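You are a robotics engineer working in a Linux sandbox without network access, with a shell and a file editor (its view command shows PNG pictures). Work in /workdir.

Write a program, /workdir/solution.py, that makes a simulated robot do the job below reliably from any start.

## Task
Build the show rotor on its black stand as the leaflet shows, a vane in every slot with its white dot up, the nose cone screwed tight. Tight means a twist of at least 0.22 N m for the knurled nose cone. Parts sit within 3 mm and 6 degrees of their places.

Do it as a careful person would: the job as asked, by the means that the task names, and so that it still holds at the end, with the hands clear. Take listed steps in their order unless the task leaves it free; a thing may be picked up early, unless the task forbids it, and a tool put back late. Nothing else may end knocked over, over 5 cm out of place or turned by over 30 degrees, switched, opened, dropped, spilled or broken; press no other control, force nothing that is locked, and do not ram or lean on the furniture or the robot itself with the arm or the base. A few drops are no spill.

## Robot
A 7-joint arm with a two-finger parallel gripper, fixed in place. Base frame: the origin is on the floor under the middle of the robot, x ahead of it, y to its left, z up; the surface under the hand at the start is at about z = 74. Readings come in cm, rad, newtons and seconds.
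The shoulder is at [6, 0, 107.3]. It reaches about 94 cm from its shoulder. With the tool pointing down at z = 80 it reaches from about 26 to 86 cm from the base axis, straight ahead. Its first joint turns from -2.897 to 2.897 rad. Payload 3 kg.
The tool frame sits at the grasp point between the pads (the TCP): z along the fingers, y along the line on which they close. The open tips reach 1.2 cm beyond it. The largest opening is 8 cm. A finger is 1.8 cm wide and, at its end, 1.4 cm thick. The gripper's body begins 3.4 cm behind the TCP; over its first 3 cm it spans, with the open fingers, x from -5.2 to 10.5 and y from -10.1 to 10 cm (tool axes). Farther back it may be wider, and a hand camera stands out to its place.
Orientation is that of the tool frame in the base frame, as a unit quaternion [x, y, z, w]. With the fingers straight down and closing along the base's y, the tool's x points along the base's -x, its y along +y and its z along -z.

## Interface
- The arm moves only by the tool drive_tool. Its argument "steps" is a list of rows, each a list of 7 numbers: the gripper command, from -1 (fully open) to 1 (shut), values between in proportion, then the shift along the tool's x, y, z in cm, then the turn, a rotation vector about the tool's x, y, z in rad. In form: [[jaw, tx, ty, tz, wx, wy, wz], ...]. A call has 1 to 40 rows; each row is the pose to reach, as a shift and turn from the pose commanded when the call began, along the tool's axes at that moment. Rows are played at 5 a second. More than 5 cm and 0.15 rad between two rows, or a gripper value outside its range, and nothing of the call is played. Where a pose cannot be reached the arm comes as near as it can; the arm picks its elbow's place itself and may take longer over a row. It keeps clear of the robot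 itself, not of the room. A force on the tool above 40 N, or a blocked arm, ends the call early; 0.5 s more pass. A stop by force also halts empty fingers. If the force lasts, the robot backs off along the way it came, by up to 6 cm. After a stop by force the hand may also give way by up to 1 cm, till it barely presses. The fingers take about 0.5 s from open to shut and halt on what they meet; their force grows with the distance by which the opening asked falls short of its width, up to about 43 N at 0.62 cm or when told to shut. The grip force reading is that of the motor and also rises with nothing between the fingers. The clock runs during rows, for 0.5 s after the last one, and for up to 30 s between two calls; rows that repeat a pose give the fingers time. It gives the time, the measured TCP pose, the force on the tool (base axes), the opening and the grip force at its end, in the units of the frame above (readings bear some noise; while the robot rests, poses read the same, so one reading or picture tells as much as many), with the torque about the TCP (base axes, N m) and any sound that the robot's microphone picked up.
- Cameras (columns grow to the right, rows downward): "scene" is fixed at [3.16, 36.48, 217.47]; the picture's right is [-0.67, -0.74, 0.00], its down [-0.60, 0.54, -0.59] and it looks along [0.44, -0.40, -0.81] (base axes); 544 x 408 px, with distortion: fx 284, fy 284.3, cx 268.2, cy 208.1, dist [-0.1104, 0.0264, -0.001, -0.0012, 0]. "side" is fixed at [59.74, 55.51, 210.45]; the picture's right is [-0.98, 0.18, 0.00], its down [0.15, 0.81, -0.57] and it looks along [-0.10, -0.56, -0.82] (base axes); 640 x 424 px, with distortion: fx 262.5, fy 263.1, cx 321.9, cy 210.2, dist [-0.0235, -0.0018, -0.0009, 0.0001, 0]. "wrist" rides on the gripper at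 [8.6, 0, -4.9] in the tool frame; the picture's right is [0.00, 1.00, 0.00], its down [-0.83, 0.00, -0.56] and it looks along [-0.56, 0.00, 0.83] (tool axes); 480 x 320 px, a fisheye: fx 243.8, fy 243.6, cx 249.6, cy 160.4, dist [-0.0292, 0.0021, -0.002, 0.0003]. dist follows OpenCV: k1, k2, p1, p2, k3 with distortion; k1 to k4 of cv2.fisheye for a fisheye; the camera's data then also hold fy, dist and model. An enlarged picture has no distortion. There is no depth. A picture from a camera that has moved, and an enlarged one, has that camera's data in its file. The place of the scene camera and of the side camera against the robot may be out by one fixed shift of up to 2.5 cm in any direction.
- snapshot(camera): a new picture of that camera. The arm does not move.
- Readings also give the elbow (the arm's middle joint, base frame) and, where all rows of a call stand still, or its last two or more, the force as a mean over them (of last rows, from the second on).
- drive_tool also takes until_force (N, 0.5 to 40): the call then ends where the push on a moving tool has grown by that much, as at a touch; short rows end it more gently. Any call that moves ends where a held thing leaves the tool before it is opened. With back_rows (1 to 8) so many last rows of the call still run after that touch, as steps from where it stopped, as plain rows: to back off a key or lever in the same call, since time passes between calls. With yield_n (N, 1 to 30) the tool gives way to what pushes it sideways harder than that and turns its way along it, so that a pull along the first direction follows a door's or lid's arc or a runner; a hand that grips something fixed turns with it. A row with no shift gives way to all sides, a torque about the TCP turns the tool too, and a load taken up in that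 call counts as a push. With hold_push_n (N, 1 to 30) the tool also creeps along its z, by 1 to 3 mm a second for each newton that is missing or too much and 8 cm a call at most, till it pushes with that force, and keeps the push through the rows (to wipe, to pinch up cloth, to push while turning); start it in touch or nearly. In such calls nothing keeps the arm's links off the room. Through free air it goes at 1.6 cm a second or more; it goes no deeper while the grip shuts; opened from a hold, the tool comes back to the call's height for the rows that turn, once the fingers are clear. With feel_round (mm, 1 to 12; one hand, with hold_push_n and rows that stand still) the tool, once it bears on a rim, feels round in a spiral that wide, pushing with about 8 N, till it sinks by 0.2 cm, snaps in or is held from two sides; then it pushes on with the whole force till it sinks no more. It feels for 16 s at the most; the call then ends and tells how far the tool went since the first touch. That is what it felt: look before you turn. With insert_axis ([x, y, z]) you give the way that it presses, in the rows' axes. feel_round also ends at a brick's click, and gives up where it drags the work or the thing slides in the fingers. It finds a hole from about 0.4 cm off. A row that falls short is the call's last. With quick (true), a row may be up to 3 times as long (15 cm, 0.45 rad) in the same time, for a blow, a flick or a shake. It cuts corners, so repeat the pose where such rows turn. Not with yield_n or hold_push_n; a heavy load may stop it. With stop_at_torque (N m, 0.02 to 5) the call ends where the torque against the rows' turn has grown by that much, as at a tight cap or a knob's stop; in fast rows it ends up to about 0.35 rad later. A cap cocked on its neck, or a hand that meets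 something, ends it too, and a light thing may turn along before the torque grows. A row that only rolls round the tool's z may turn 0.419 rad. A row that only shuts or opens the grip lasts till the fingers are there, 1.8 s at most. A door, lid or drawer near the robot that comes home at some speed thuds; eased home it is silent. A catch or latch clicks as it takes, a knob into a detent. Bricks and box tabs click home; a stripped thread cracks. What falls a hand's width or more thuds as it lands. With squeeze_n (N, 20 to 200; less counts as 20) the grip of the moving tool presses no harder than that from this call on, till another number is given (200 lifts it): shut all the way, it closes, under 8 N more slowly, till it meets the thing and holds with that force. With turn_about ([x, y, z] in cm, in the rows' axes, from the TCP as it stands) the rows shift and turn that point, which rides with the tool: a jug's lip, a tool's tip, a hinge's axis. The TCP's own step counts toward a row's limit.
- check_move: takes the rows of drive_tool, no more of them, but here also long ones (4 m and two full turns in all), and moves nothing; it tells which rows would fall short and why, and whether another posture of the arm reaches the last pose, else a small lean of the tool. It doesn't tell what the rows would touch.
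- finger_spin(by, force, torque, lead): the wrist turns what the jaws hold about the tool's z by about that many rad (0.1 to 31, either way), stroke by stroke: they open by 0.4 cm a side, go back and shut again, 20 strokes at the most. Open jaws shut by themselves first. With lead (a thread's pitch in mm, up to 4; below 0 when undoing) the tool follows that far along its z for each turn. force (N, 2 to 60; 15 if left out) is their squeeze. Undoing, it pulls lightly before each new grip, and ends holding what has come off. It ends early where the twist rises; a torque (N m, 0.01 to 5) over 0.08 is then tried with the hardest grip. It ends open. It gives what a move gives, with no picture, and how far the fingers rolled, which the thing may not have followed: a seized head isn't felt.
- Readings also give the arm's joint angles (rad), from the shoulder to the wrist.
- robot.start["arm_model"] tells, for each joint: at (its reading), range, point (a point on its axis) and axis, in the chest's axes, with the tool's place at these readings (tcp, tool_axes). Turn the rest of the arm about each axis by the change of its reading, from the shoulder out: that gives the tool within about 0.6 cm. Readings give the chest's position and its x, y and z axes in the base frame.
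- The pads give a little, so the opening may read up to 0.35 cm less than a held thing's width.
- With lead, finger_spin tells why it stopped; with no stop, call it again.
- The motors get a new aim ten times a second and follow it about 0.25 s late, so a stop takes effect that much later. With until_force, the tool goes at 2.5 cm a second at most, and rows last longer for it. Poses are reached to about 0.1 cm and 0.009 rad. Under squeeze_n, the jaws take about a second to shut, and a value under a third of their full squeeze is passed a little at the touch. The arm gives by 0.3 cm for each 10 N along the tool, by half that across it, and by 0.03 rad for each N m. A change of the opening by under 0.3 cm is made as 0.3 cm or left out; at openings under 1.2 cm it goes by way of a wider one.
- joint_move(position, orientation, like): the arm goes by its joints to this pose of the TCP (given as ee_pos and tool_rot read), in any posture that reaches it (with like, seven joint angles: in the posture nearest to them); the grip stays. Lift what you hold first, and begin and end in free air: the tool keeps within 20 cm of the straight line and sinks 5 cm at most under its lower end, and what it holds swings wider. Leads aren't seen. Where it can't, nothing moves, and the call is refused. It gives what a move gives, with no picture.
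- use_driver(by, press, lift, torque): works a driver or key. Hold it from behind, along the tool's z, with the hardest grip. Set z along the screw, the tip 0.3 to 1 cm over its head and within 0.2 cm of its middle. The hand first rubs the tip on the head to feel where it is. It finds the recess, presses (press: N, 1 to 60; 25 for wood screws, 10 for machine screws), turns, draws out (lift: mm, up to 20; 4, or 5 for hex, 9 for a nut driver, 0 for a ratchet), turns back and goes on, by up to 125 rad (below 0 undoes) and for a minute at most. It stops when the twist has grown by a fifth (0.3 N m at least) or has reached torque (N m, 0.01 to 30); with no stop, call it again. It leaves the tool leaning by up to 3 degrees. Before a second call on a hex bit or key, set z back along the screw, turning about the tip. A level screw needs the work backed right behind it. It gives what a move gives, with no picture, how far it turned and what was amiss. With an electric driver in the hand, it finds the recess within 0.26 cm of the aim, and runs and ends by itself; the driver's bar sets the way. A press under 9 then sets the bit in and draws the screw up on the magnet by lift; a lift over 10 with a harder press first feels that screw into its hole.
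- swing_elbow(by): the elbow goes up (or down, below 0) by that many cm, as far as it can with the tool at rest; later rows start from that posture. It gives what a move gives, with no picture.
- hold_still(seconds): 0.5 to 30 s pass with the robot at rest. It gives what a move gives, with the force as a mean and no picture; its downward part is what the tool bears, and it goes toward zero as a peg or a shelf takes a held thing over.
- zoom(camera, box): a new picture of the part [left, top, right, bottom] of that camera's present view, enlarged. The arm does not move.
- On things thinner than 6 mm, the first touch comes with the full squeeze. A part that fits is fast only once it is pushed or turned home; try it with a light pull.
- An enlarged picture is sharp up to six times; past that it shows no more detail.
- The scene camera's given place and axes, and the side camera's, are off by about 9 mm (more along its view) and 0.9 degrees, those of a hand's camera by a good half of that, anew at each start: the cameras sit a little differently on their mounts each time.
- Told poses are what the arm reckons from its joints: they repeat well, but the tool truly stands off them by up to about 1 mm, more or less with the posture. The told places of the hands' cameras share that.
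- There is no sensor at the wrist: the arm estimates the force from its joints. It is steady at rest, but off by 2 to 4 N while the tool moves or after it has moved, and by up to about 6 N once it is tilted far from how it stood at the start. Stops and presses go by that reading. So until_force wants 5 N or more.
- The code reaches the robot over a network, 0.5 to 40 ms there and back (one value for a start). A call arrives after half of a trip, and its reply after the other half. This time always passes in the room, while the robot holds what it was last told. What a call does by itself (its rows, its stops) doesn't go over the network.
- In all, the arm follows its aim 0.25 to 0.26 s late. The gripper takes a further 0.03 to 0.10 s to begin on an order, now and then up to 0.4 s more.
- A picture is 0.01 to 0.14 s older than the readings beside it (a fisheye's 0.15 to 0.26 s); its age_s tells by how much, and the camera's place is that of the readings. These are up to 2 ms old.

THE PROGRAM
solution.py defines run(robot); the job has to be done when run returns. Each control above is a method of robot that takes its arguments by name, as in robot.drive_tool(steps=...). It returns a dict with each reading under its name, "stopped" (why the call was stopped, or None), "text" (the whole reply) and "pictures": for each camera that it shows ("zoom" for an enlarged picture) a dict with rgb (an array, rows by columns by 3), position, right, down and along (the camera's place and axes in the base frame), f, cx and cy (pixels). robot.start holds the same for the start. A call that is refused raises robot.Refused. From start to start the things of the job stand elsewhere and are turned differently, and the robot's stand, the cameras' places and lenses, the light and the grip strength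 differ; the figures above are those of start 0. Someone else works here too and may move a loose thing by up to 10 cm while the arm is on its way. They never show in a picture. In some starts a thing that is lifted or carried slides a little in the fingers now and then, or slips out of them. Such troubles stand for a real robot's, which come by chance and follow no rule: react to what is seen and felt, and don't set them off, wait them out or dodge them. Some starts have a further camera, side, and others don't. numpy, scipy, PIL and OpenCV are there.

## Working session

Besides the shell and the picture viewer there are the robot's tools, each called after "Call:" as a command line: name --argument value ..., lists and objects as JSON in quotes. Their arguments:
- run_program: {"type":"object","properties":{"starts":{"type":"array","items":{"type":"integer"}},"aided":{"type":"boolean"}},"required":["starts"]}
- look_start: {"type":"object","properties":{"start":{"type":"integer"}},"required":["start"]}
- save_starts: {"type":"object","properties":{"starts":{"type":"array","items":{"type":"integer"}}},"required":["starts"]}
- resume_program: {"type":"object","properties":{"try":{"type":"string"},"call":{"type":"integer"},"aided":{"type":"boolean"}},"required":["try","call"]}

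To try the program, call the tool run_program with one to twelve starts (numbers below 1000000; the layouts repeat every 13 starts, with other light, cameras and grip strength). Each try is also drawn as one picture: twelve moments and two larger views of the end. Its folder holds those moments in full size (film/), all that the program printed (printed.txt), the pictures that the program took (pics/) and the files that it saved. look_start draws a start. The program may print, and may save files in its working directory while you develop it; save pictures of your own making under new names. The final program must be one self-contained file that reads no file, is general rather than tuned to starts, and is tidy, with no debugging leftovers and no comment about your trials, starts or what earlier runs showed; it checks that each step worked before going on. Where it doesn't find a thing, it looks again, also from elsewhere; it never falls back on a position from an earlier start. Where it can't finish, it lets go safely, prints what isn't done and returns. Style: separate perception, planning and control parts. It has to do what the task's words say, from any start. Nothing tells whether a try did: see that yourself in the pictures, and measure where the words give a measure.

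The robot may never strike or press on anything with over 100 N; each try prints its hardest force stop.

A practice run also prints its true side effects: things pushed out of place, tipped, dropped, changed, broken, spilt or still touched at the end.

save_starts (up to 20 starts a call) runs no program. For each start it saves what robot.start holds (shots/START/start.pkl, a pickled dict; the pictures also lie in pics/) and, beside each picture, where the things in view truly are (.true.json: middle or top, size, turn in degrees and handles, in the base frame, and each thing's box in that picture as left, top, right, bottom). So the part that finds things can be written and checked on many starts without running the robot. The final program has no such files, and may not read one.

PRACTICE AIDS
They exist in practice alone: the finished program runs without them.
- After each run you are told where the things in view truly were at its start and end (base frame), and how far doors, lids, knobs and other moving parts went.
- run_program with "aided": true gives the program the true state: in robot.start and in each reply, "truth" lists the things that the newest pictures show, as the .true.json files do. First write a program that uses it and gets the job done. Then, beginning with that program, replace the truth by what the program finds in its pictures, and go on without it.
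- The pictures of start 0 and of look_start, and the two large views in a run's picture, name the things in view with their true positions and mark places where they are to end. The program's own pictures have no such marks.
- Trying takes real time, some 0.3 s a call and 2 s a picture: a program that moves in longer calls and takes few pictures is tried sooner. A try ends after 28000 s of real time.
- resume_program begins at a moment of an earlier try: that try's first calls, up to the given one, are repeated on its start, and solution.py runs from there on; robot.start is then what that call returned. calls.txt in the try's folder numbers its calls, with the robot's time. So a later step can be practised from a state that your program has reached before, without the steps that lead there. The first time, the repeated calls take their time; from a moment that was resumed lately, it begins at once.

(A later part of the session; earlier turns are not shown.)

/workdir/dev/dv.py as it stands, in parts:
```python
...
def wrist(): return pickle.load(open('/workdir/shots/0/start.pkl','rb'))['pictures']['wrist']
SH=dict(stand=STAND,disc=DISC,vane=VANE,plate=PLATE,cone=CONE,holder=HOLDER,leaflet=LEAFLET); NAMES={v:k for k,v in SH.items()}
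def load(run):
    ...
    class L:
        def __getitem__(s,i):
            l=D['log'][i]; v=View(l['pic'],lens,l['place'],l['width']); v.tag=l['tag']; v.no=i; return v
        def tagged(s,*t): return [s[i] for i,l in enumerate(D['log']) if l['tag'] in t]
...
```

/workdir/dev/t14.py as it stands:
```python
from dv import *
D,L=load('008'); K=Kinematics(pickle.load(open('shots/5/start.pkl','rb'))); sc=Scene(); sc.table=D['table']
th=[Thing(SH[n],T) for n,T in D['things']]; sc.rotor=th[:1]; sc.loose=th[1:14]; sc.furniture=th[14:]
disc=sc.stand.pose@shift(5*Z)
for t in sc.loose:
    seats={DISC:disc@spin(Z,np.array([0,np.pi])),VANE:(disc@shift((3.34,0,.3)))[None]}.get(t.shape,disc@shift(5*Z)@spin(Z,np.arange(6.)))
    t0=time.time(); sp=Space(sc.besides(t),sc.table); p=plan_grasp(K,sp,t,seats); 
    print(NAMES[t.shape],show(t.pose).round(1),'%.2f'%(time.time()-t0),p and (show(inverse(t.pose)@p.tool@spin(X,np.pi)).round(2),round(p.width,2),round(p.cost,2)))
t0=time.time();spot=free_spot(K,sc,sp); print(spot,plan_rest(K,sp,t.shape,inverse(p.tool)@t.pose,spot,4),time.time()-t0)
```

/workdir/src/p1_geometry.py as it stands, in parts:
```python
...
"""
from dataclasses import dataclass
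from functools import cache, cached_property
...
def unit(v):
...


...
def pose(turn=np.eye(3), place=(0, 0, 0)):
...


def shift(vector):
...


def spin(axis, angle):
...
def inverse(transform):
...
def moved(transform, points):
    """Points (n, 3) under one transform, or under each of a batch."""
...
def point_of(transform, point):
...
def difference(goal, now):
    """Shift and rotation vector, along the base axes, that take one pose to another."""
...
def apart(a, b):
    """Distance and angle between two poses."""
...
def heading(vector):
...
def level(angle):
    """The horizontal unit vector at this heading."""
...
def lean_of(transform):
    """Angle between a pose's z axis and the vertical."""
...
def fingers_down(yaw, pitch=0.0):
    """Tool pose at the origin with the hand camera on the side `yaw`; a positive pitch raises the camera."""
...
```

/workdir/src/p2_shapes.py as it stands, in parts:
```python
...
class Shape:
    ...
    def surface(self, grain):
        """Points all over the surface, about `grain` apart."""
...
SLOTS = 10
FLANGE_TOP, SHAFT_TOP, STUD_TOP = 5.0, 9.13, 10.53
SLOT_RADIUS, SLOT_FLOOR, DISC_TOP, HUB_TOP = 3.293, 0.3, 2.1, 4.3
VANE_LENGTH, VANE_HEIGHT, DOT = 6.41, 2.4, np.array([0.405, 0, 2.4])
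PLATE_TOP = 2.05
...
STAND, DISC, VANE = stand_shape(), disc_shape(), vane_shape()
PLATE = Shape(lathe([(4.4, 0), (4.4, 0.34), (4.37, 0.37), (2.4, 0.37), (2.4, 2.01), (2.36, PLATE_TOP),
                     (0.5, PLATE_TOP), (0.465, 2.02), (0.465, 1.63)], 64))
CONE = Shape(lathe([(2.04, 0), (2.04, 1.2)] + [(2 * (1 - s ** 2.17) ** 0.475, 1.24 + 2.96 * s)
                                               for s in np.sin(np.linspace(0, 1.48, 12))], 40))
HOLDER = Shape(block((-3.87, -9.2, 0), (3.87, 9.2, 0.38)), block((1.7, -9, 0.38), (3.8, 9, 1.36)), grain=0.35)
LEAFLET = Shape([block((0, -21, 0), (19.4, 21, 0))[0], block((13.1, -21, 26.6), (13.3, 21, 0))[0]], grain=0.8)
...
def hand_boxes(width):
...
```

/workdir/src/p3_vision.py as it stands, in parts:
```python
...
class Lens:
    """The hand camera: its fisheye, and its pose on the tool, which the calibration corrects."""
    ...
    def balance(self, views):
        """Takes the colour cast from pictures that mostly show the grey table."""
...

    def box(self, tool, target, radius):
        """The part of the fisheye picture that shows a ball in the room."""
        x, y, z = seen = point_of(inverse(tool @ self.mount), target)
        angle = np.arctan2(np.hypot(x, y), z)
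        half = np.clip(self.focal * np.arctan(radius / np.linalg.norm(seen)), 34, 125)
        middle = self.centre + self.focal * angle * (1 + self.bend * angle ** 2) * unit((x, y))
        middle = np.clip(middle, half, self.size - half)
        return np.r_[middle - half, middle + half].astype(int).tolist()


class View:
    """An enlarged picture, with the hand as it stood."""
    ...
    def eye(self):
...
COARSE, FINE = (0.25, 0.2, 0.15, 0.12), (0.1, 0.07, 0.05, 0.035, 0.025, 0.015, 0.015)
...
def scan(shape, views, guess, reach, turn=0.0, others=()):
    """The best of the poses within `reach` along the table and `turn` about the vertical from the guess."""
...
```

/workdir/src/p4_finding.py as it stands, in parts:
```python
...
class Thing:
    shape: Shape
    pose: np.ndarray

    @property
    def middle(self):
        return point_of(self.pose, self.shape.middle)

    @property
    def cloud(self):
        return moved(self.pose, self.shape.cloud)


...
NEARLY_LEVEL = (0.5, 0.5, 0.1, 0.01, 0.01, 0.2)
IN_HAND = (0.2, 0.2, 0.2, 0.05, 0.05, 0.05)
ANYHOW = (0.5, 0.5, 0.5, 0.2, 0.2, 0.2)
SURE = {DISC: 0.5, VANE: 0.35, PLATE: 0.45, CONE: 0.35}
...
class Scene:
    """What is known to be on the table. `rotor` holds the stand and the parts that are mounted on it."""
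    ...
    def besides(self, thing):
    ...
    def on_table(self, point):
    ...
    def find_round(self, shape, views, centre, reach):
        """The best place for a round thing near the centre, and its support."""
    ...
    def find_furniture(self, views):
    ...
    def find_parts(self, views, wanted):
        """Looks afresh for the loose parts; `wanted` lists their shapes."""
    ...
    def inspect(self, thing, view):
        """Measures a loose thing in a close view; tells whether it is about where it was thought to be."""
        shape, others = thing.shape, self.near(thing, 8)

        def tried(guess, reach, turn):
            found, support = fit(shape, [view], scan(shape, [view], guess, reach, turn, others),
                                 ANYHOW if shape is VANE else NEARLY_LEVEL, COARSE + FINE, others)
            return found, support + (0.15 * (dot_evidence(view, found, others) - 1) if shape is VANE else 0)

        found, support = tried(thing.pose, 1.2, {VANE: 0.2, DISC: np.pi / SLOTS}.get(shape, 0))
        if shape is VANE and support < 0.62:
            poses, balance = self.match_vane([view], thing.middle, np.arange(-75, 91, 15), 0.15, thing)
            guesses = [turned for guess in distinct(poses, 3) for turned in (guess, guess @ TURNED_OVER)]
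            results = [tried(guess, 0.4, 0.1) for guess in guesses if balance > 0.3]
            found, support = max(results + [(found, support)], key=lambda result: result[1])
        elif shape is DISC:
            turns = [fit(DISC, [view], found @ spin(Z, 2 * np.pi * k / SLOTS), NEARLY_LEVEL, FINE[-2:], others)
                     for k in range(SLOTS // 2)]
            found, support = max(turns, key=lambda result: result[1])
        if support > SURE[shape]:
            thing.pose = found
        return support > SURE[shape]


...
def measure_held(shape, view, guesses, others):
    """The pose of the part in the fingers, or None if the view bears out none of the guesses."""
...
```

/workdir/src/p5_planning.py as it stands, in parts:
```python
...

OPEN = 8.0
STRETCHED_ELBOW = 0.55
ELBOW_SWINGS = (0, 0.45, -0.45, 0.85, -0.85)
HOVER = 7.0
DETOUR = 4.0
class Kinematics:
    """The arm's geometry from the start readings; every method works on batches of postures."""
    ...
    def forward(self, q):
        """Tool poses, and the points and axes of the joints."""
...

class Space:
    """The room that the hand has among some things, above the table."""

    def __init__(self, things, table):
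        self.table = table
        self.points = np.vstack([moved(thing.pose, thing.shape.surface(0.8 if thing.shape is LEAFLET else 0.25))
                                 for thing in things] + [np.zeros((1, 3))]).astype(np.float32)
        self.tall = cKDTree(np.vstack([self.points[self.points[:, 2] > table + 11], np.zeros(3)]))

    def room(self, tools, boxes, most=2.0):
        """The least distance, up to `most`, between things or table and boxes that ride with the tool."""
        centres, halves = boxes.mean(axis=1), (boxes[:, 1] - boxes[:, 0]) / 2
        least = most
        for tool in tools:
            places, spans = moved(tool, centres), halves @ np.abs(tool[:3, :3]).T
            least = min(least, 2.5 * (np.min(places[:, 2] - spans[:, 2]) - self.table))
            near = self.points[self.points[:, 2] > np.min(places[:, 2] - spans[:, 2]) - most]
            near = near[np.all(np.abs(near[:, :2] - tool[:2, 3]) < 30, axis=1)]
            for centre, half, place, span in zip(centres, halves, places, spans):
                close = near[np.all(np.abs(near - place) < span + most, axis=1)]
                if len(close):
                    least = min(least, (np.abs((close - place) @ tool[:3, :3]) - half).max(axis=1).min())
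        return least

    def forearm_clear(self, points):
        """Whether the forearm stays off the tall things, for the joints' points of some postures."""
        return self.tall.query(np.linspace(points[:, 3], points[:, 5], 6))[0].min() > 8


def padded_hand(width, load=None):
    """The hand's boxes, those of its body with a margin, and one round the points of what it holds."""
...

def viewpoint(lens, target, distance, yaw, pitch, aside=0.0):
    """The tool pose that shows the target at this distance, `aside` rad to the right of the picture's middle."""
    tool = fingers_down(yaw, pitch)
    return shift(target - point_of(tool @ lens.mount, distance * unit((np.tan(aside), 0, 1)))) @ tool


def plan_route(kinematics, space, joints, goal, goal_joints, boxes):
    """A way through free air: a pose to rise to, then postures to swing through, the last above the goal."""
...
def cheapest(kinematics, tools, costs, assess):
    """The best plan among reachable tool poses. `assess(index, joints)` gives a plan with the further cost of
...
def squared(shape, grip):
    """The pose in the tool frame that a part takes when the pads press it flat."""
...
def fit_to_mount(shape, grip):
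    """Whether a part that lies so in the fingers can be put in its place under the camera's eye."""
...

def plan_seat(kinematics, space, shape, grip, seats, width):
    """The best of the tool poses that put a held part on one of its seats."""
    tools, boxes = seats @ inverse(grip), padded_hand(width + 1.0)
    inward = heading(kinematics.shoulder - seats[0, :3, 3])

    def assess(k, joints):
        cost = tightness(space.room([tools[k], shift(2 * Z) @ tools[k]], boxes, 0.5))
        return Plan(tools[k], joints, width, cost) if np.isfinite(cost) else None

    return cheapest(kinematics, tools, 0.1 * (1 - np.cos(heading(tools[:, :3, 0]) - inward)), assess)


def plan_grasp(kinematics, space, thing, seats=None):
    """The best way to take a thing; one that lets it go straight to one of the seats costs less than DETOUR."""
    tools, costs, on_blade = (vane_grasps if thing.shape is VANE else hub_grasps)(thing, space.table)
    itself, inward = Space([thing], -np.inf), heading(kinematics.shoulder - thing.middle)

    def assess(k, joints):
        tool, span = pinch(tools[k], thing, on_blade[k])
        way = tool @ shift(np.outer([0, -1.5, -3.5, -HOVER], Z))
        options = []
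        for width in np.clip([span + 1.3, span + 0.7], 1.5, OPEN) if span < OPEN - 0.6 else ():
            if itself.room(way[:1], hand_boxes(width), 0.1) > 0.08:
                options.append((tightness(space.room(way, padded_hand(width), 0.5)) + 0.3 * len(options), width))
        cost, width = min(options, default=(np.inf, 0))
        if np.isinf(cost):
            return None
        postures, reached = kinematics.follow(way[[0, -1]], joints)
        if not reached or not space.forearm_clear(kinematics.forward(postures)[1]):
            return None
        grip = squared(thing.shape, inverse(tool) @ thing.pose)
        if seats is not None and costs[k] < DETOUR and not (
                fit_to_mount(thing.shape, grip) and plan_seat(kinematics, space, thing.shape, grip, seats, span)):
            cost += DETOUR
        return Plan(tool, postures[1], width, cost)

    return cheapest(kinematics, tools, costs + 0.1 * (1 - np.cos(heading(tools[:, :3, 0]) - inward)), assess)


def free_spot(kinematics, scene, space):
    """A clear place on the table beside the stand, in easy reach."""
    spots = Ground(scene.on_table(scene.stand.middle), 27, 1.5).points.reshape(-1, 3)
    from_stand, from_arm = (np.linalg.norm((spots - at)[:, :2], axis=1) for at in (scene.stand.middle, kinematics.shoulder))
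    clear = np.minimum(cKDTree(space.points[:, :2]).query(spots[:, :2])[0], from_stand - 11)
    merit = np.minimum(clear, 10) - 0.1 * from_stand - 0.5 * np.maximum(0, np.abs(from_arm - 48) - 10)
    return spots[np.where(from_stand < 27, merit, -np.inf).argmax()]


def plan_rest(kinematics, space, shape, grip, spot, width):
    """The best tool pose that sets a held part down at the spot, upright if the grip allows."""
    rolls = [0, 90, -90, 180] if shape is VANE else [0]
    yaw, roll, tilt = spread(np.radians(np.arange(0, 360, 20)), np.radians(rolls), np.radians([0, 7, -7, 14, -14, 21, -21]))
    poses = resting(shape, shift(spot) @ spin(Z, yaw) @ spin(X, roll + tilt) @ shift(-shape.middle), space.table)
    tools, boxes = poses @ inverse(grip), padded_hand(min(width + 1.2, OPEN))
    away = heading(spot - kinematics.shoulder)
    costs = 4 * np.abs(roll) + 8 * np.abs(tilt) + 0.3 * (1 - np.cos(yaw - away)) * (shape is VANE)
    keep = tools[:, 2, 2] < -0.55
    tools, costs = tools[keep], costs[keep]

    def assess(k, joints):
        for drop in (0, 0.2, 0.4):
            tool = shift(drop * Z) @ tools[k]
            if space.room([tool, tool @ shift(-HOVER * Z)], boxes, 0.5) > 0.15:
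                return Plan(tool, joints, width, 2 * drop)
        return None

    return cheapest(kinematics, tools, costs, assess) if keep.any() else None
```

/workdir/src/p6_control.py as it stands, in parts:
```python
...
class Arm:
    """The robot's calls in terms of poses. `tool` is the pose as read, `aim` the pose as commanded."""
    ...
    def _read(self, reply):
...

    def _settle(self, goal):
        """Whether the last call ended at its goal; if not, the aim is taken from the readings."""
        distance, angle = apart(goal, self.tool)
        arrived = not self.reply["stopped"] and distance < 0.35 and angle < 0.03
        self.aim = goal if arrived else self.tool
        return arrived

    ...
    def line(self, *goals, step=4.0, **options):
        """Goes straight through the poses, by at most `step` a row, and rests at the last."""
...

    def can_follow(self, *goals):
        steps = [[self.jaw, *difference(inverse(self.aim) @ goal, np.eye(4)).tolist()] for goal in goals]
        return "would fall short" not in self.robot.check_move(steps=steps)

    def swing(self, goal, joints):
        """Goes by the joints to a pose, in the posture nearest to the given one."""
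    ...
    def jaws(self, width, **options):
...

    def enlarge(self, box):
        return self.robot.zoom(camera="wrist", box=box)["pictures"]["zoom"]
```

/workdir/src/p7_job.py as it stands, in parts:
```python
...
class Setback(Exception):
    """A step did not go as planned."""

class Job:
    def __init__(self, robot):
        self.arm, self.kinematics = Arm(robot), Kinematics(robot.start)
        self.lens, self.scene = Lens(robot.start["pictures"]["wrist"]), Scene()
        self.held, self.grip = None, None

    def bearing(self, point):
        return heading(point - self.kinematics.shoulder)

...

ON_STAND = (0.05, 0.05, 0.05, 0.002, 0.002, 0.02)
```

```bash
cd /workdir && python3 - <<'EOF'
def sub(path,a,b):
    s=open(path).read(); assert s.count(a)==1,(path,a,s.count(a)); open(path,'w').write(s.replace(a,b))
s=open('src/p5_planning.py').read()
a=s.index('class Space'); b=s.index('    def forearm_clear')
s=s[:a]+'''class Space:
    """The room that the hand has among some things, above the table."""

    def __init__(self, things, table):
        points = np.vstack([moved(thing.pose, thing.shape.surface(0.8 if thing.shape is LEAFLET else 0.25))
                            for thing in things] + [np.zeros((1, 3))])
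        self.table, self.points = table, np.ascontiguousarray(points[np.argsort(points[:, 2])].T, np.float32)
        self.tall = cKDTree(np.vstack([points[points[:, 2] > table + 11], np.zeros(3)]))

    def room(self, tools, boxes, most=2.0):
        """The least distance, up to `most`, between things or table and boxes that ride with the tool."""
        def gaps(points, low, high):
            return np.maximum(low[:, None] - points, points - high[:, None]).max(axis=0)

        boxes, least = boxes.astype(np.float32), most
        for tool in np.asarray(tools, np.float32):
            lowest = tool[2, 3] + (boxes * tool[2, :3]).min(axis=1).sum(axis=1).min()
            near = tool[:3, :3].T @ (self.points[:, np.searchsorted(self.points[2], lowest - most):] - tool[:3, 3:])
            near = near.compress(gaps(near, boxes.min(axis=(0, 1)), boxes.max(axis=(0, 1))) < most, axis=1)
            least = min(least, 2.5 * (lowest - self.table), *(gaps(near, *box).min(initial=most) for box in boxes))
        return float(least)

'''+s[b:]
s=s.replace("cKDTree(space.points[:, :2])","cKDTree(space.points[:2].T)")
s=s.replace('''            if itself.room(way[:1], hand_boxes(width), 0.1) > 0.08:
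''','''            if space.room(way[:1], padded_hand(width), 0.2) > 0.12 and itself.room(way[:1], hand_boxes(width), 0.1) > 0.08:
''')
s=s.replace("padded_hand(width + 1.0)","padded_hand(released(width))").replace("padded_hand(min(width + 1.2, OPEN))","padded_hand(released(width))")
s=s.replace('''def viewpoint(''','''def released(width):
    """The opening at which the jaws are clear of what they held."""
    return float(np.clip(width + 1.2, 1.7, OPEN))


def viewpoint(''')
s=s.replace('''def plan_grasp(kinematics, space, thing, seats=None):
    """The best way to take a thing; one that lets it go straight to one of the seats costs less than DETOUR."""
    tools, costs, on_blade = (vane_grasps if thing.shape is VANE else hub_grasps)(thing, space.table)
''','''def plan_grasp(kinematics, space, thing, seats=None, failed=()):
    """The best way to take a thing; one that lets it go straight to one of the seats costs less than DETOUR.
    Tool poses like the failed ones are shunned."""
    tools, costs, on_blade = (vane_grasps if thing.shape is VANE else hub_grasps)(thing, space.table)
    shunned = sum(3.0 * (np.array(apart(tools, tool)).T < (1.0, 0.3)).all(axis=1) for tool in failed)
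''')
s=s.replace("return cheapest(kinematics, tools, costs + 0.1 * (1","return cheapest(kinematics, tools, costs + shunned + 0.1 * (1")
s=s.replace('''def plan_seat(''','''def seats_on(rotor):
    """The poses in which the next part may sit on the parts that are mounted."""
    shape = ORDER[len(rotor) - 1]
    if shape is DISC:
        return rotor[0].pose @ shift(FLANGE_TOP * Z) @ spin(Z, np.array([0, np.pi]))
    if shape is VANE:
        slot = spin(Z, np.array([2 * np.pi * (len(rotor) - 2) / SLOTS]))
        return rotor[1].pose @ slot @ shift((SLOT_RADIUS + 0.035, 0, SLOT_FLOOR))
    height = SLOT_FLOOR + VANE_HEIGHT + PLATE_TOP * (shape is CONE)
    return rotor[1].pose @ shift(height * Z) @ spin(Z, np.radians(np.arange(0, 360, 15)))


def finished(rotor):
    """The rotor as it will be."""
    rotor = list(rotor)
    for shape in ORDER[len(rotor) - 1:]:
        rotor.append(Thing(shape, seats_on(rotor)[0]))
    return rotor


def plan_seat(''')
s=s.replace("OPEN = 8.0\n","ORDER = [DISC] + [VANE] * SLOTS + [PLATE, CONE]\nOPEN = 8.0\n")
open('src/p5_planning.py','w').write(s)
sub('src/p4_finding.py',"IN_HAND = (","ON_STAND = (0.05, 0.05, 0.05, 0.002, 0.002, 0.02)\nIN_HAND = (")
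sub('src/p4_finding.py',"    pose: np.ndarray\n","    pose: np.ndarray\n    measured: bool = False\n")
sub('src/p4_finding.py',"            thing.pose = found\n","            thing.pose, thing.measured = found, True\n")
sub('src/p6_control.py','''    def can_follow(self, *goals):
        steps = [[self.jaw, *difference(inverse(self.aim) @ goal, np.eye(4)).tolist()] for goal in goals]
        return "would fall short" not in self.robot.check_move(steps=steps)

''','')
sub('src/p6_control.py','''    def enlarge(''','''    def screw(self, angle, torque, lead):
        """Turns what the jaws hold, following its thread; they end open."""
        self._read(self.robot.finger_spin(by=angle, force=25, torque=torque, lead=lead))
        self.aim, self.jaw = self.tool, 1 - 2 * self.width / OPEN

    def enlarge(''')
s=open('src/p7_job.py').read()
a=s.index('class Job')
s=s[:a]+'''NAMES = {DISC: "disc", VANE: "vane", PLATE: "locking plate", CONE: "nose cone"}
CLEAR = {DISC: 6.0, VANE: 2.15, PLATE: 3.2, CONE: 1.15}
SURVEYS = [(44, 46, (-30, 0, 30)), (32, 40, (-42, -14, 14, 42)), (56, 38, (-36, -12, 12, 36))]


class Job:
    def __init__(self, robot):
        self.arm, self.kinematics = Arm(robot), Kinematics(robot.start)
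        self.lens, self.scene = Lens(robot.start["pictures"]["wrist"]), Scene()
        self.held, self.grip = None, None
        self.failed_grasps = []

    @property
    def missing(self):
        return ORDER[max(len(self.scene.rotor) - 1, 0):]

    def bearing(self, point):
        return heading(point - self.kinematics.shoulder)

    def space(self, without=None):
        return Space(self.scene.besides(without), self.scene.table)

    # ---- Moving and looking

    def travel(self, goal, joints=None):
        """Goes through free air to a pose."""
        if joints is None:
            (joints,), (cost,) = self.kinematics.postures(goal[None])
            if np.isinf(cost):
                raise Setback("a pose is out of reach")
        load = moved(self.grip, self.held.shape.cloud) if self.held else None
        boxes = padded_hand(self.arm.width, load)
        route = plan_route(self.kinematics, self.space(self.held), self.arm.joints, goal, joints, boxes)
        if route is None:
            raise Setback("no free way")
        raised, postures, above = route
        if raised[2, 3] > self.arm.aim[2, 3] + 0.5:
            self.move(raised)
        for stop, posture in zip([*self.kinematics.forward(postures)[0][:-1], above], postures):
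            if not self.arm.swing(stop, posture):
                raise Setback(f"the arm did not arrive ({self.arm.reply['stopped']})")
        self.move(goal)

    def move(self, *goals, step=4.0):
        if not self.arm.line(*goals, step=step):
            raise Setback(f"the arm did not arrive ({self.arm.reply['stopped']})")

    def picture(self, box):
        return View(self.arm.enlarge(box), self.lens, self.arm.tool[:3, 3], self.arm.width)

    def look(self, target, radius):
        return self.picture(self.lens.box(self.arm.tool, target, radius))

    def overview(self, bearing, aside, out=44, height=46):
        """Wide pictures from high above."""
        place = self.scene.on_table(self.kinematics.shoulder) + out * level(bearing) + aside * level(bearing + np.pi / 2)
        self.travel(shift(place + height * Z) @ fingers_down(bearing + np.pi, -0.05))
        lefts = [(aside < 0) * 105 + 90] if abs(aside) > 20 else [50, 235]
        return [self.picture([left, 0, left + 215, 215]) for left in lefts]

    def find_stand(self):
        ahead = self.bearing(self.arm.tool[:3, 3])
        for bearing in ahead + np.array([0, 0.9, -0.9, 1.7, -1.7]):
            views = self.overview(bearing, 0)
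            stand, support = self.scene.find_round(STAND, views, self.kinematics.shoulder + 55 * level(bearing), 50)
            if support > 0.4:
                self.scene.rotor = [stand]
                return
        raise Setback("the stand was not found")

    def look_round(self, out, height, asides):
        return [view for aside in asides for view in self.overview(self.bearing(self.scene.stand.middle), aside, out, height)]

    def calibrate(self):
        stand, views = self.scene.stand, []
        target, inward = point_of(stand.pose, 4 * Z), self.bearing(stand.middle) + np.pi
        for turn, pitch, distance, aside in [(0, 0.0, 26, 0.45), (0, 0.5, 22, -0.45), (-1.5, 0.5, 30, 0.4),
                                             (-1.5, 0.1, 22, -0.1), (1.3, 0.4, 22, 0.1), (1.3, 0.0, 28, -0.4)]:
            with suppress(Setback):
                self.travel(viewpoint(self.lens, target, distance, inward + turn, pitch, aside))
                views.append(self.look(target, 7))
        if len(views) < 4:
            raise Setback("the stand cannot be seen from enough sides")
        starts = [fit(STAND, views[:1], scan(STAND, views[:1], stand.pose @ spin(Z, yaw), 2, 0.3), ANYHOW, COARSE + FINE)
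                  for yaw in np.radians(np.arange(0, 180, 30))]
        stand.pose, support = calibrate(self.lens, views, max(starts, key=lambda result: result[1])[0])
        if support < 0.55:
            raise Setback("the stand's pose is unclear")
        self.scene.table = stand.pose[2, 3]

    def get_bearings(self):
        self.scene = Scene()
        self.find_stand()
        views = self.look_round(*SURVEYS[0])
        self.lens.balance(views)
        self.scene.find_furniture(views)
        self.calibrate()
        self.survey(views)

    def survey(self, views=()):
        """Finds the furniture and the loose parts, from further places while some parts are not seen."""
        views = list(views) or self.look_round(*SURVEYS[0])
        self.scene.find_furniture(views)
        self.scene.find_parts(views, self.missing)
        for places in SURVEYS[1:]:
            if len(self.scene.loose) < len(self.missing):
                with suppress(Setback):
                    views += self.look_round(*places)
                self.scene.find_parts(views, self.missing)

    # ---- Taking and leaving parts

    def inspect(self, thing):
        """Measures a loose thing, and those close to it, from where the hand is."""
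        if not self.scene.inspect(thing, self.look(thing.middle, thing.shape.radius + 0.8)):
            raise Setback(f"the {NAMES[thing.shape]} is not where it was")
        for other in self.scene.near(thing, 5):
            if other in self.scene.loose and not other.measured and self.lens.covers(self.arm.tool, other.middle):
                self.scene.inspect(other, self.look(other.middle, other.shape.radius + 0.8))

    def plan_grasp(self, thing, seats):
        return plan_grasp(self.kinematics, self.space(thing), thing, seats, self.failed_grasps)

    def pick(self, thing, seats=None):
        """Takes a loose thing and measures how it lies in the fingers."""
        arm, plan = self.arm, self.plan_grasp(thing, seats)
        for _ in range(4):
            if plan is None:
                raise Setback(f"there is no way to take the {NAMES[thing.shape]}")
            arm.jaws(plan.width)
            self.travel(plan.tool @ shift(-HOVER * Z), plan.joints)
            self.inspect(thing)
            before, plan = plan, self.plan_grasp(thing, seats)
            if plan and apart(plan.tool, before.tool)[1] < 0.45 and np.abs(plan.joints - before.joints).max() < 0.7:
                break
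        else:
            raise Setback(f"the {NAMES[thing.shape]}'s pose is unclear")
        self.failed_grasps.append(plan.tool)
        if abs(plan.width - arm.width) > 0.3:
            arm.jaws(plan.width)
        self.move(plan.tool @ shift(-HOVER * Z), plan.tool @ shift(-3 * Z))
        if not arm.line(plan.tool, step=0.6, until_force=9):
            arm.line(plan.tool @ shift(-HOVER * Z))
            raise Setback("the fingers met something")
        arm.jaws(0)
        grip = inverse(arm.tool) @ thing.pose
        self.held, self.grip = thing, squared(thing.shape, grip)
        self.move(shift(HOVER * Z) @ arm.aim, step=2)
        self.check_grip([self.grip, grip])
        self.failed_grasps.pop()

    def check_grip(self, guesses=None, radius=None):
        """Measures the held part afresh; gives the view."""
        shape = self.held.shape
        view = self.look(point_of(self.arm.tool @ self.grip, shape.middle), radius or shape.radius + 0.5)
        self.held.pose = view.tool @ self.grip
        found = measure_held(shape, view, view.tool @ np.array(guesses or [self.grip]), self.scene.near(self.held, 6))
        if found is None or not self.arm.gripping:
            raise Setback(f"the {NAMES[shape]} is not in the fingers as it should be")
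        self.held.pose, self.grip = found, inverse(view.tool) @ found
        return view

    def let_go(self):
        arm = self.arm
        self.held.pose = arm.tool @ self.grip
        arm.jaws(released(arm.width))
        self.held = None
        self.move(arm.aim @ shift(-HOVER * Z), step=2)

    def set_down(self):
        """Puts the held part on a free spot."""
        thing, space = self.held, self.space(self.held)
        spot = free_spot(self.kinematics, self.scene, space)
        plan = plan_rest(self.kinematics, space, thing.shape, self.grip, spot, self.arm.width)
        if plan is None:
            raise Setback(f"there is no way to set the {NAMES[thing.shape]} down")
        self.travel(shift(4 * Z) @ plan.tool, plan.joints)
        self.arm.line(shift(0.02 * Z) @ plan.tool, step=0.5, until_force=7)
        self.let_go()

    def make_room(self):
        """Sets aside the parts that the growing rotor would keep the hand from."""
        scene, rotor = self.scene, finished(self.scene.rotor)
        space = Space(rotor + scene.furniture, scene.table)
        hemmed_in = [thing for thing in scene.loose if thing.shape is not DISC and self.from_stand(thing) < 20
                     and not at_ease(plan_grasp(self.kinematics, space, thing), thing)]
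        while hemmed_in:
            thing = self.choose(hemmed_in[::-1], None)
            self.pick(thing)
            self.set_down()
            hemmed_in = [other for other in hemmed_in if other is not thing]

    def from_stand(self, thing):
        return np.linalg.norm((thing.middle - self.scene.stand.middle)[:2])

    def choose(self, things, seats):
        """The first of these things that can be taken, or else a loose thing that is in their way."""
        neighbours = [other for thing in things for other in self.scene.near(thing, 10) if other in self.scene.loose]
        for thing in dict.fromkeys(things + neighbours):
            if self.plan_grasp(thing, None):
                return thing
        raise Setback("no part can be taken")

    # ---- Mounting

    def fetch(self, shape, seats):
        """Takes a part of this shape, by way of the table if need be, and plans how it goes on a seat."""
        things = sorted((thing for thing in self.scene.loose if thing.shape is shape), key=self.from_stand)
        if not things:
            raise Setback(f"the {NAMES[shape]} was not found")
        for _ in range(6):
            thing = self.choose(things, seats)
            self.pick(thing, seats if thing.shape is shape else None)
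            if thing.shape is shape:
                things = [thing]
                if self.plan_seat(seats):
                    return
            self.set_down()
        raise Setback(f"the {NAMES[shape]} cannot be taken the right way")

    def plan_seat(self, seats):
        shape = self.held.shape
        return fit_to_mount(shape, self.grip) and plan_seat(self.kinematics, self.space(self.held), shape, self.grip,
                                                           seats, self.arm.width)

    def line_up(self, seats):
        """Brings the held part to just above a seat, by what the camera sees of it and of the rotor."""
        arm, thing, rotor, plan = self.arm, self.held, self.scene.rotor, self.plan_seat(seats)
        if not plan:
            raise Setback(f"the {NAMES[thing.shape]} has turned in the fingers")
        base, above = rotor[0 if thing.shape is DISC else 1], shift(CLEAR[thing.shape] * Z)
        seat, seen = inverse(base.pose) @ plan.tool @ self.grip, base.pose
        self.travel(shift(3 * Z) @ above @ plan.tool, plan.joints)
        goal = shift(0.4 * Z) @ above @ plan.tool
        for _ in range(5):
            self.move(goal, step=1.5)
            view = self.check_grip(radius=5.0)
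            seen, _ = fit(base.shape, [view], seen, ON_STAND, FINE, [other for other in rotor if other is not base] + [thing])
            wanted = above @ seen @ seat
            goal = wanted @ inverse(thing.pose) @ arm.aim
            gap = difference(wanted, thing.pose)
            if np.linalg.norm(gap[:2]) < 0.12 and abs(gap[2]) < 0.7 and np.linalg.norm(gap[3:]) < 0.03:
                return goal, seen @ seat
            if not fit_to_mount(thing.shape, self.grip):
                break
        raise Setback(f"the {NAMES[thing.shape]} does not line up")

    def lower(self, seats):
        """Lowers the held part onto a seat; gives that seat."""
        arm, thing = self.arm, self.held
        for _ in range(3):
            goal, seat = self.line_up(seats)
            arm.line(goal, shift(-(CLEAR[thing.shape] + 0.1) * Z) @ goal, step=0.4, until_force=10)
            self.check_grip(radius=5.0)
            if thing.pose[2, 3] - seat[2, 3] < (0.85 if thing.shape is CONE else 0.25):
                return seat
            self.move(shift(2 * Z) @ goal, step=1.0)
            self.check_grip()
        raise Setback(f"the {NAMES[thing.shape]} does not go on")

    def tighten(self):
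        for _ in range(6):
            self.arm.screw(31, 0.35, 1.25)
            print(self.arm.reply["text"][:420], self.arm.tool[:3, 3])
            if self.arm.reply["stopped"]:
                break

    def mount(self):
        """Mounts the next part."""
        shape, seats = self.missing[0], seats_on(self.scene.rotor)
        self.fetch(shape, seats)
        thing, seat = self.held, self.lower(seats)
        if shape is CONE:
            self.tighten()
        self.let_go()
        view = self.look(point_of(seat, shape.middle), shape.radius + 1.5)
        found, support = fit(shape, [view], seat, IN_HAND, COARSE[2:] + FINE, self.scene.rotor)
        if support < SURE[shape] or apart(found @ shift(shape.middle), seat @ shift(shape.middle))[0] > 0.4:
            raise Setback(f"the {NAMES[shape]} does not sit in its place")
        thing.pose = found if shape is DISC else seat
        self.scene.loose.remove(thing)
        self.scene.rotor.append(thing)

    # ---- The whole job

    def free_hand(self):
        """Sets down what is still in the fingers, and opens them."""
        if self.held:
            self.arm.jaws(0)
            if self.arm.gripping:
                with suppress(Setback):
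                    self.check_grip()
                self.set_down()
        self.held = None
        self.arm.jaws(max(self.arm.width, 2.0))

    def persist(self, step, tries=8):
        for attempt in range(tries):
            try:
                if attempt and step != self.get_bearings:
                    self.free_hand()
                    self.survey()
                return step()
            except Setback as setback:
                print(f"Setback: {setback}.")
        raise Setback("the same step failed again and again")

    def build(self):
        self.persist(self.get_bearings, 3)
        with suppress(Setback):
            self.persist(self.make_room, 4)
        while self.missing:
            self.persist(self.mount)


def run(robot):
    job = Job(robot)
    try:
        job.build()
        print("The rotor is built.")
    except Setback as setback:
        print(f"Gave up: {setback}. Not mounted: {', '.join(NAMES[shape] for shape in job.missing)}.")
    with suppress(Setback):
        job.free_hand()
        job.move(shift(8 * Z) @ job.arm.aim)
'''
open('src/p7_job.py','w').write(s)
sub('src/p1_geometry.py',"from dataclasses","from contextlib import suppress\nfrom dataclasses")
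sub('src/p6_control.py','''    def _settle(''','''    @property
    def gripping(self):
        return self.jaw == 1 and self.width > 0.12

    def _settle(''')
sub('src/p3_vision.py','''    def box(self, tool, target, radius):
        """The part of the fisheye picture that shows a ball in the room."""
        x, y, z = seen = point_of(inverse(tool @ self.mount), target)
        angle = np.arctan2(np.hypot(x, y), z)
        half = np.clip(self.focal * np.arctan(radius / np.linalg.norm(seen)), 34, 125)
        middle = self.centre + self.focal * angle * (1 + self.bend * angle ** 2) * unit((x, y))
        middle = np.clip(middle, half, self.size - half)
''','''    def pixel(self, tool, target):
        x, y, z = point_of(inverse(tool @ self.mount), target)
        angle = np.arctan2(np.hypot(x, y), z)
        return self.centre + self.focal * angle * (1 + self.bend * angle ** 2) * unit((x, y))

    def covers(self, tool, target):
        """Whether a point is well inside the fisheye picture, and not down where the hand fills it."""
        return np.all(np.abs(self.pixel(tool, target) / self.size - (0.5, 0.4)) < (0.42, 0.32))

    def box(self, tool, target, radius):
        """The part of the fisheye picture that shows a ball in the room."""
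        distance = np.linalg.norm(target - point_of(tool, self.mount[:3, 3]))
        half = np.clip(self.focal * np.arctan(radius / distance), 34, 125)
        middle = np.clip(self.pixel(tool, target), half, self.size - half)
''')
sub('src/p5_planning.py','''def free_spot(''','''def at_ease(plan, thing):
    """Whether a grasp is there, and hardly costlier than it has to be for a thing that lies so."""
    return plan is not None and plan.cost < DETOUR * (1 if lean_of(thing.pose) < 0.8 else 2) * (thing.shape is VANE) + 1.5


def free_spot(''')
EOF
cat > dev/hooks.py <<'EOF'


import pickle, time, sys, traceback
np.set_printoptions(precision=3,suppress=True,linewidth=170)
LOG=[]; FITS=[]; SCENES=[]; TAG=['']
def show(T): return ' '.join(['%.2f'%v for v in T[:3,3]]+['%.1f'%v for v in np.degrees(Rotation.from_matrix(T[:3,:3]).as_euler('xyz'))])
SHORT={STAND:'stand',DISC:'disc',VANE:'vane',PLATE:'plate',CONE:'cone',HOLDER:'holder',LEAFLET:'leaflet'}
_vi=View.__init__
def _view(self,picture,lens,place,width):
    _vi(self,picture,lens,place,width); self.no=len(LOG); pic=dict(picture); pic['rgb']=cv2.imencode('.png',pic['rgb'])[1]
    LOG.append(dict(pic=pic,place=np.array(place),width=width,tag=TAG[0])); SCENES.append([(SHORT[t.shape],t.pose.copy(),'r' if t in JOB[0].scene.rotor else 'h' if t is JOB[0].held else 'l') for t in JOB[0].scene.things])
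View.__init__=_view
JOB=[None]; _ji=Job.__init__
def _job(self,robot): _ji(self,robot); JOB[0]=self
Job.__init__=_job
OUT=open('dev.txt','w')
def say(m): OUT.write(f"[{JOB[0].arm.reply.get('t',0):.0f}] {m}\n"); OUT.flush()
def _wrap(cls,name,fmt,pre=None):
    f=getattr(cls,name)
    def g(self,*a,**k):
        if pre:
            m=pre(self,a,k)
            if m: say(m)
        r=f(self,*a,**k); m=fmt and fmt(self,r,a,k)
        if m: say(m)
        return r
    setattr(cls,name,g)
_fit=fit
def fit(shape,views,guess,freedom,slacks,others=()):
    r=_fit(shape,views,guess,freedom,slacks,others); FITS.append((SHORT[shape],[v.no for v in views],guess,r[0],r[1],freedom)); return r
def last(name): return ' '.join('%.2f'%f[4] for f in FITS if f[0]==name and f[1]==[len(LOG)-1])
def tag(t):
    def pre(s,a,k): TAG[0]=t
    return pre
_si=Setback.__init__
def _setback(self,*a): _si(self,*a); say(f'!! #{len(LOG)-1} {a[0]} <{" ".join(f.name for f in traceback.extract_stack()[-5:-1] if f.name!="g")}> '+(last(SHORT[JOB[0].held.shape]) if JOB[0].held else ''))
Setback.__init__=_setback
_wrap(Job,'overview',None,tag('survey')); _wrap(Job,'calibrate',lambda s,r,a,k:'cal '+show(s.scene.stand.pose),tag('cal'))
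_wrap(Job,'survey',lambda s,r,a,k:f'survey #{len(LOG)-1} '+' '.join(f'{SHORT[t.shape][0]}({t.middle[0]:.0f},{t.middle[1]:.0f})' for t in s.scene.loose+s.scene.furniture))
_wrap(Job,'mount',lambda s,r,a,k:f' #{len(LOG)-1} MOUNTED {len(s.scene.rotor)-1} off {difference(FITS[-1][3]@shift(s.scene.rotor[-1].shape.middle),FITS[-1][2]@shift(s.scene.rotor[-1].shape.middle)).round(2)} sup {FITS[-1][4]:.2f}',tag('mount'))
_wrap(Job,'set_down',None,lambda s,a,k:' set down')
_wrap(Job,'plan_grasp',lambda s,r,a,k:(r is None and f'  no grasp {SHORT[a[0].shape]} {show(a[0].pose)}') or (a[1] is not None and r.cost>1.5 and f'  grasp cost {r.cost:.1f}'))
_wrap(Scene,'inspect',lambda s,r,a,k:f' #{a[1].no} inspect {SHORT[a[0].shape]} {r} {show(a[0].pose)} sup {last(SHORT[a[0].shape])}')
_wrap(Job,'check_grip',lambda s,r,a,k:f' #{r.no} grip {show(inverse(s.grip)@spin(X,np.pi))} w {s.arm.width} sup {last(SHORT[s.held.shape])} z {s.held.pose[2,3]-s.scene.table:.2f}')
_wrap(Job,'line_up',lambda s,r,a,k:f'  lined up: base {FITS[-1][4]:.2f} corr {difference(r[0],s.arm.aim).round(2)} q {s.arm.joints.round(1)}')
_wrap(Arm,'line',lambda s,r,a,k:(not r) and f'  line {s.reply["stopped"]} off {difference(s.tool,a[-1]).round(2)} F {s.force} T {s.reply["torque"]} q {s.joints.round(2)}')
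_wrap(Arm,'swing',lambda s,r,a,k:(not r) and f'  swing {s.reply["stopped"]} off {difference(s.tool,a[0]).round(2)} q {s.joints.round(2)} like {a[1].round(2)}')
_run=run
def run(robot):
    try: _run(robot)
    finally:
        job=JOB[0]
        pickle.dump(dict(log=LOG,fits=FITS,scenes=SCENES,mount=job.lens.mount,cast=job.lens.cast,table=job.scene.table,start={k:v for k,v in robot.start.items() if k!='pictures'},things=[(SHORT[t.shape],t.pose) for t in job.scene.things]),open('log.pkl','wb'))
EOF
python3 - <<'EOF'
s=open('/workdir/dev/dv.py').read()
s=s.replace("l=D['log'][i]; v=View(l['pic'],","l=D['log'][i]; pic=dict(l['pic']); pic['rgb']=pic['rgb'] if pic['rgb'].ndim==3 else cv2.imdecode(pic['rgb'],1); v=View(pic,")
s=s.replace("NAMES={v:k for k,v in SH.items()}","NAMES={v:k for k,v in SH.items()}")
open('/workdir/dev/dv.py','w').write(s)
EOF
./build.sh dev/hooks.py; python3 dev/t14.py
```

```text
vane [74.2  7.6 74.   0.   0.  96. ] 0.21 (array([   4.29,   -0.21,    1.71,   -0.  ,  -24.  , -150.  ]), np.float64(3.79), np.float64(1.94))
vane [ 74.9   0.5  74.    0.    0.  -96. ] 0.06 (array([  3.  ,  -0.06,   1.61,  -0.  , -12.  , 180.  ]), np.float64(1.88), np.float64(0.12))
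vane [55.  50.4 74.   0.   0.   0. ] 0.06 (array([  3.  ,  -0.06,   1.61,  -0.  , -12.  , 180.  ]), np.float64(1.88), np.float64(0.04))
vane [69.1 24.2 74.   0.   0.  12. ] 0.09 (array([  4.  ,  -0.1 ,   1.45,  -0.  ,   0.  , 180.  ]), np.float64(2.1), np.float64(0.8))
vane [  67.7   16.4   74.     0.     0.  -120. ] 0.50 (array([   3.82,    0.11,    2.39,   15.  ,  -12.  , -150.  ]), np.float64(3.73), np.float64(3.65))
vane [56.4 59.  74.   0.   0.  36. ] 0.28 (array([  2.75,  -0.17,   2.23, -15.  ,   0.  , 180.  ]), np.float64(1.83), np.float64(2.51))
vane [  66.6  -19.9   74.     0.     0.  -168. ] 0.08 (array([  3.  ,  -0.06,   1.61,  -0.  , -12.  , 180.  ]), np.float64(1.88), np.float64(0.46))
vane [ 48.   11.4  74.    0.    0.  180. ] 0.06 (array([  3.  ,  -0.06,   1.61,  -0.  , -12.  , 180.  ]), np.float64(1.88), np.float64(0.44))
vane [ 69.3 -17.6  74.    0.    0.  -36. ] 0.04 (array([  3.  ,  -0.06,   1.61,  -0.  , -12.  , 180.  ]), np.float64(1.88), np.float64(0.02))
vane [ 54.6 -12.4  74.    0.    0.    0. ] 0.04 (array([  3.  ,  -0.06,   1.61,  -0.  , -12.  , 180.  ]), np.float64(1.88), np.float64(0.01))
plate [48.  -1.  74.   0.   0.   0.3] 0.04 (array([ -0.  ,  -0.  ,   1.82,   0.01,   0.  , 179.69]), np.float64(6.1), np.float64(0.18))
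disc [35.7 23.  74.   0.   0.  11.4] 0.04 (array([  -0.  ,    0.  ,    3.55,    0.03,   -0.01, -146.37]), np.float64(5.08), np.float64(0.32))
cone [ 46.5 -11.7  74.   -0.    0.    1. ] 0.05 (array([ -0.  ,  -0.  ,   1.45,  -0.  ,   0.  , 164.02]), np.float64(5.38), np.float64(0.18))
[48.488 35.549 74.029] Plan(tool=array([[-0.961,  0.275,  0.   , 48.488],
       [ 0.275,  0.961,  0.   , 35.549],
       [-0.   ,  0.   , -1.   , 75.479],
       [ 0.   ,  0.   ,  0.   ,  1.   ]]), joints=array([ 0.697,  0.599,  0.   ,  2.161, -0.   ,  0.381,  0.975]), width=4, cost=np.float64(0.0)) 0.05075788497924805
```

Call:
run_program --starts '[0]'

```text
start 0: the program ran to its end; ended at 645 s after 369 calls; force stops 0; side effects: none; picture: runs/011_start0/film.png
truly, at the start (base frame, cm): slotted rotor disc middle [52.8, 42.8, 76.1], turned 79.0 degrees; locking plate middle [46.1, 1.4, 75.0], turned 176.0 degrees; rotor vane middle [55.4, 51.0, 75.2], turned -1.0 degrees; rotor vane middle [76.4, 50.9, 75.2], turned -6.0 degrees; rotor vane middle [62.2, 22.0, 75.2], turned 161.0 degrees; rotor vane middle [59.0, 31.3, 75.2], turned -36.0 degrees; rotor vane middle [34.6, 23.0, 75.2], turned 130.0 degrees; rotor vane middle [54.0, 24.2, 75.2], turned -154.0 degrees; rotor vane middle [64.8, 10.5, 75.2], turned -146.0 degrees; rotor vane middle [58.3, -12.1, 75.2], turned -147.0 degrees; rotor vane middle [56.4, -4.0, 75.2], turned -26.0 degrees; rotor vane middle [45.0, 12.2, 75.2], turned 133.0 degrees; knurled nose cone middle [87.6, -8.5, 76.1], turned 46.0 degrees; vane holder middle [67.4, -4.0, 74.7], turned -90.0 degrees
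truly, at the end (base frame, cm): slotted rotor disc middle [57.5, 16.0, 81.1], turned 92.0 degrees; locking plate middle [57.5, 16.0, 82.8], turned 176.0 degrees; rotor vane middle [63.6, 18.3, 80.5], turned 20.0 degrees; rotor vane middle [61.1, 21.5, 80.5], turned 56.0 degrees; rotor vane middle [61.6, 10.9, 80.5], turned -52.0 degrees; rotor vane middle [53.4, 21.1, 80.5], turned 128.0 degrees; rotor vane middle [57.8, 9.4, 80.5], turned -88.0 degrees; rotor vane middle [51.2, 17.8, 80.5], turned 164.0 degrees; rotor vane middle [53.9, 10.5, 80.5], turned -124.0 degrees; rotor vane middle [63.8, 14.2, 80.5], turned -16.0 degrees; rotor vane middle [51.3, 13.7, 80.5], turned -160.0 degrees; rotor vane middle [57.2, 22.5, 80.5], turned 92.0 degrees; knurled nose cone middle [57.5, 16.0, 85.9], turned -40.0 degrees; show rotor leaflet middle [85.5, 20.6, 87.3], turned -91.0 degrees; vane holder middle [67.4, 36.0, 74.7], turned -90.0 degrees; vane holder middle [67.4, -4.0, 74.7], turned -90.0 degrees
t: 566.7
ee_pos: [57.51, 16.03, 85.73]
tool_rot: [0.881, 0.473, 0.0, -0.002]
force: [0.2, 1.1, 0.7]
mean force: [0.15, 0.76, 0.67]
torque: [-0.12, 0.05, 0.13]
width: 5.98
gripper_force: 0.1
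joint angles: [1.107, 0.463, -0.782, 2.236, 0.559, 0.644, 2.072]
elbow: [19.89, 14.7, 133.0]
chest position: [0.01, -0.0, 107.31]
chest axes: [[1.0, 0.0, 0.0], [0.0, 1.0, 0.0], [0.0, 0.0, 1.0]]
fingers rolled: 18.675
strokes: 7 [57.51 16.03 85.73]
t: 639.4
ee_pos: [57.49, 16.03, 85.67]
tool_rot: [0.365, 0.931, 0.001, -0.002]
force: [0.7, 1.9, 0.1]
mean force: [0.64, 2.0, 0.25]
torque: [-0.27, 0.07, 0.06]
width: 5.9
gripper_force: 0.1
joint angles: [0.709, 0.353, -0.393, 2.255, 0.251, 0.576, 0.873]
elbow: [21.8, 9.39, 134.3]
chest position: [0.01, -0.0, 107.31]
chest axes: [[1.0, 0.0, 0.0], [0.0, 1.0, 0.0], [0.0, 0.0, 1.0]]
fingers rolled: 14.87
strokes: 7
stop [57.49 16.03 85.67]
The rotor is built.
```

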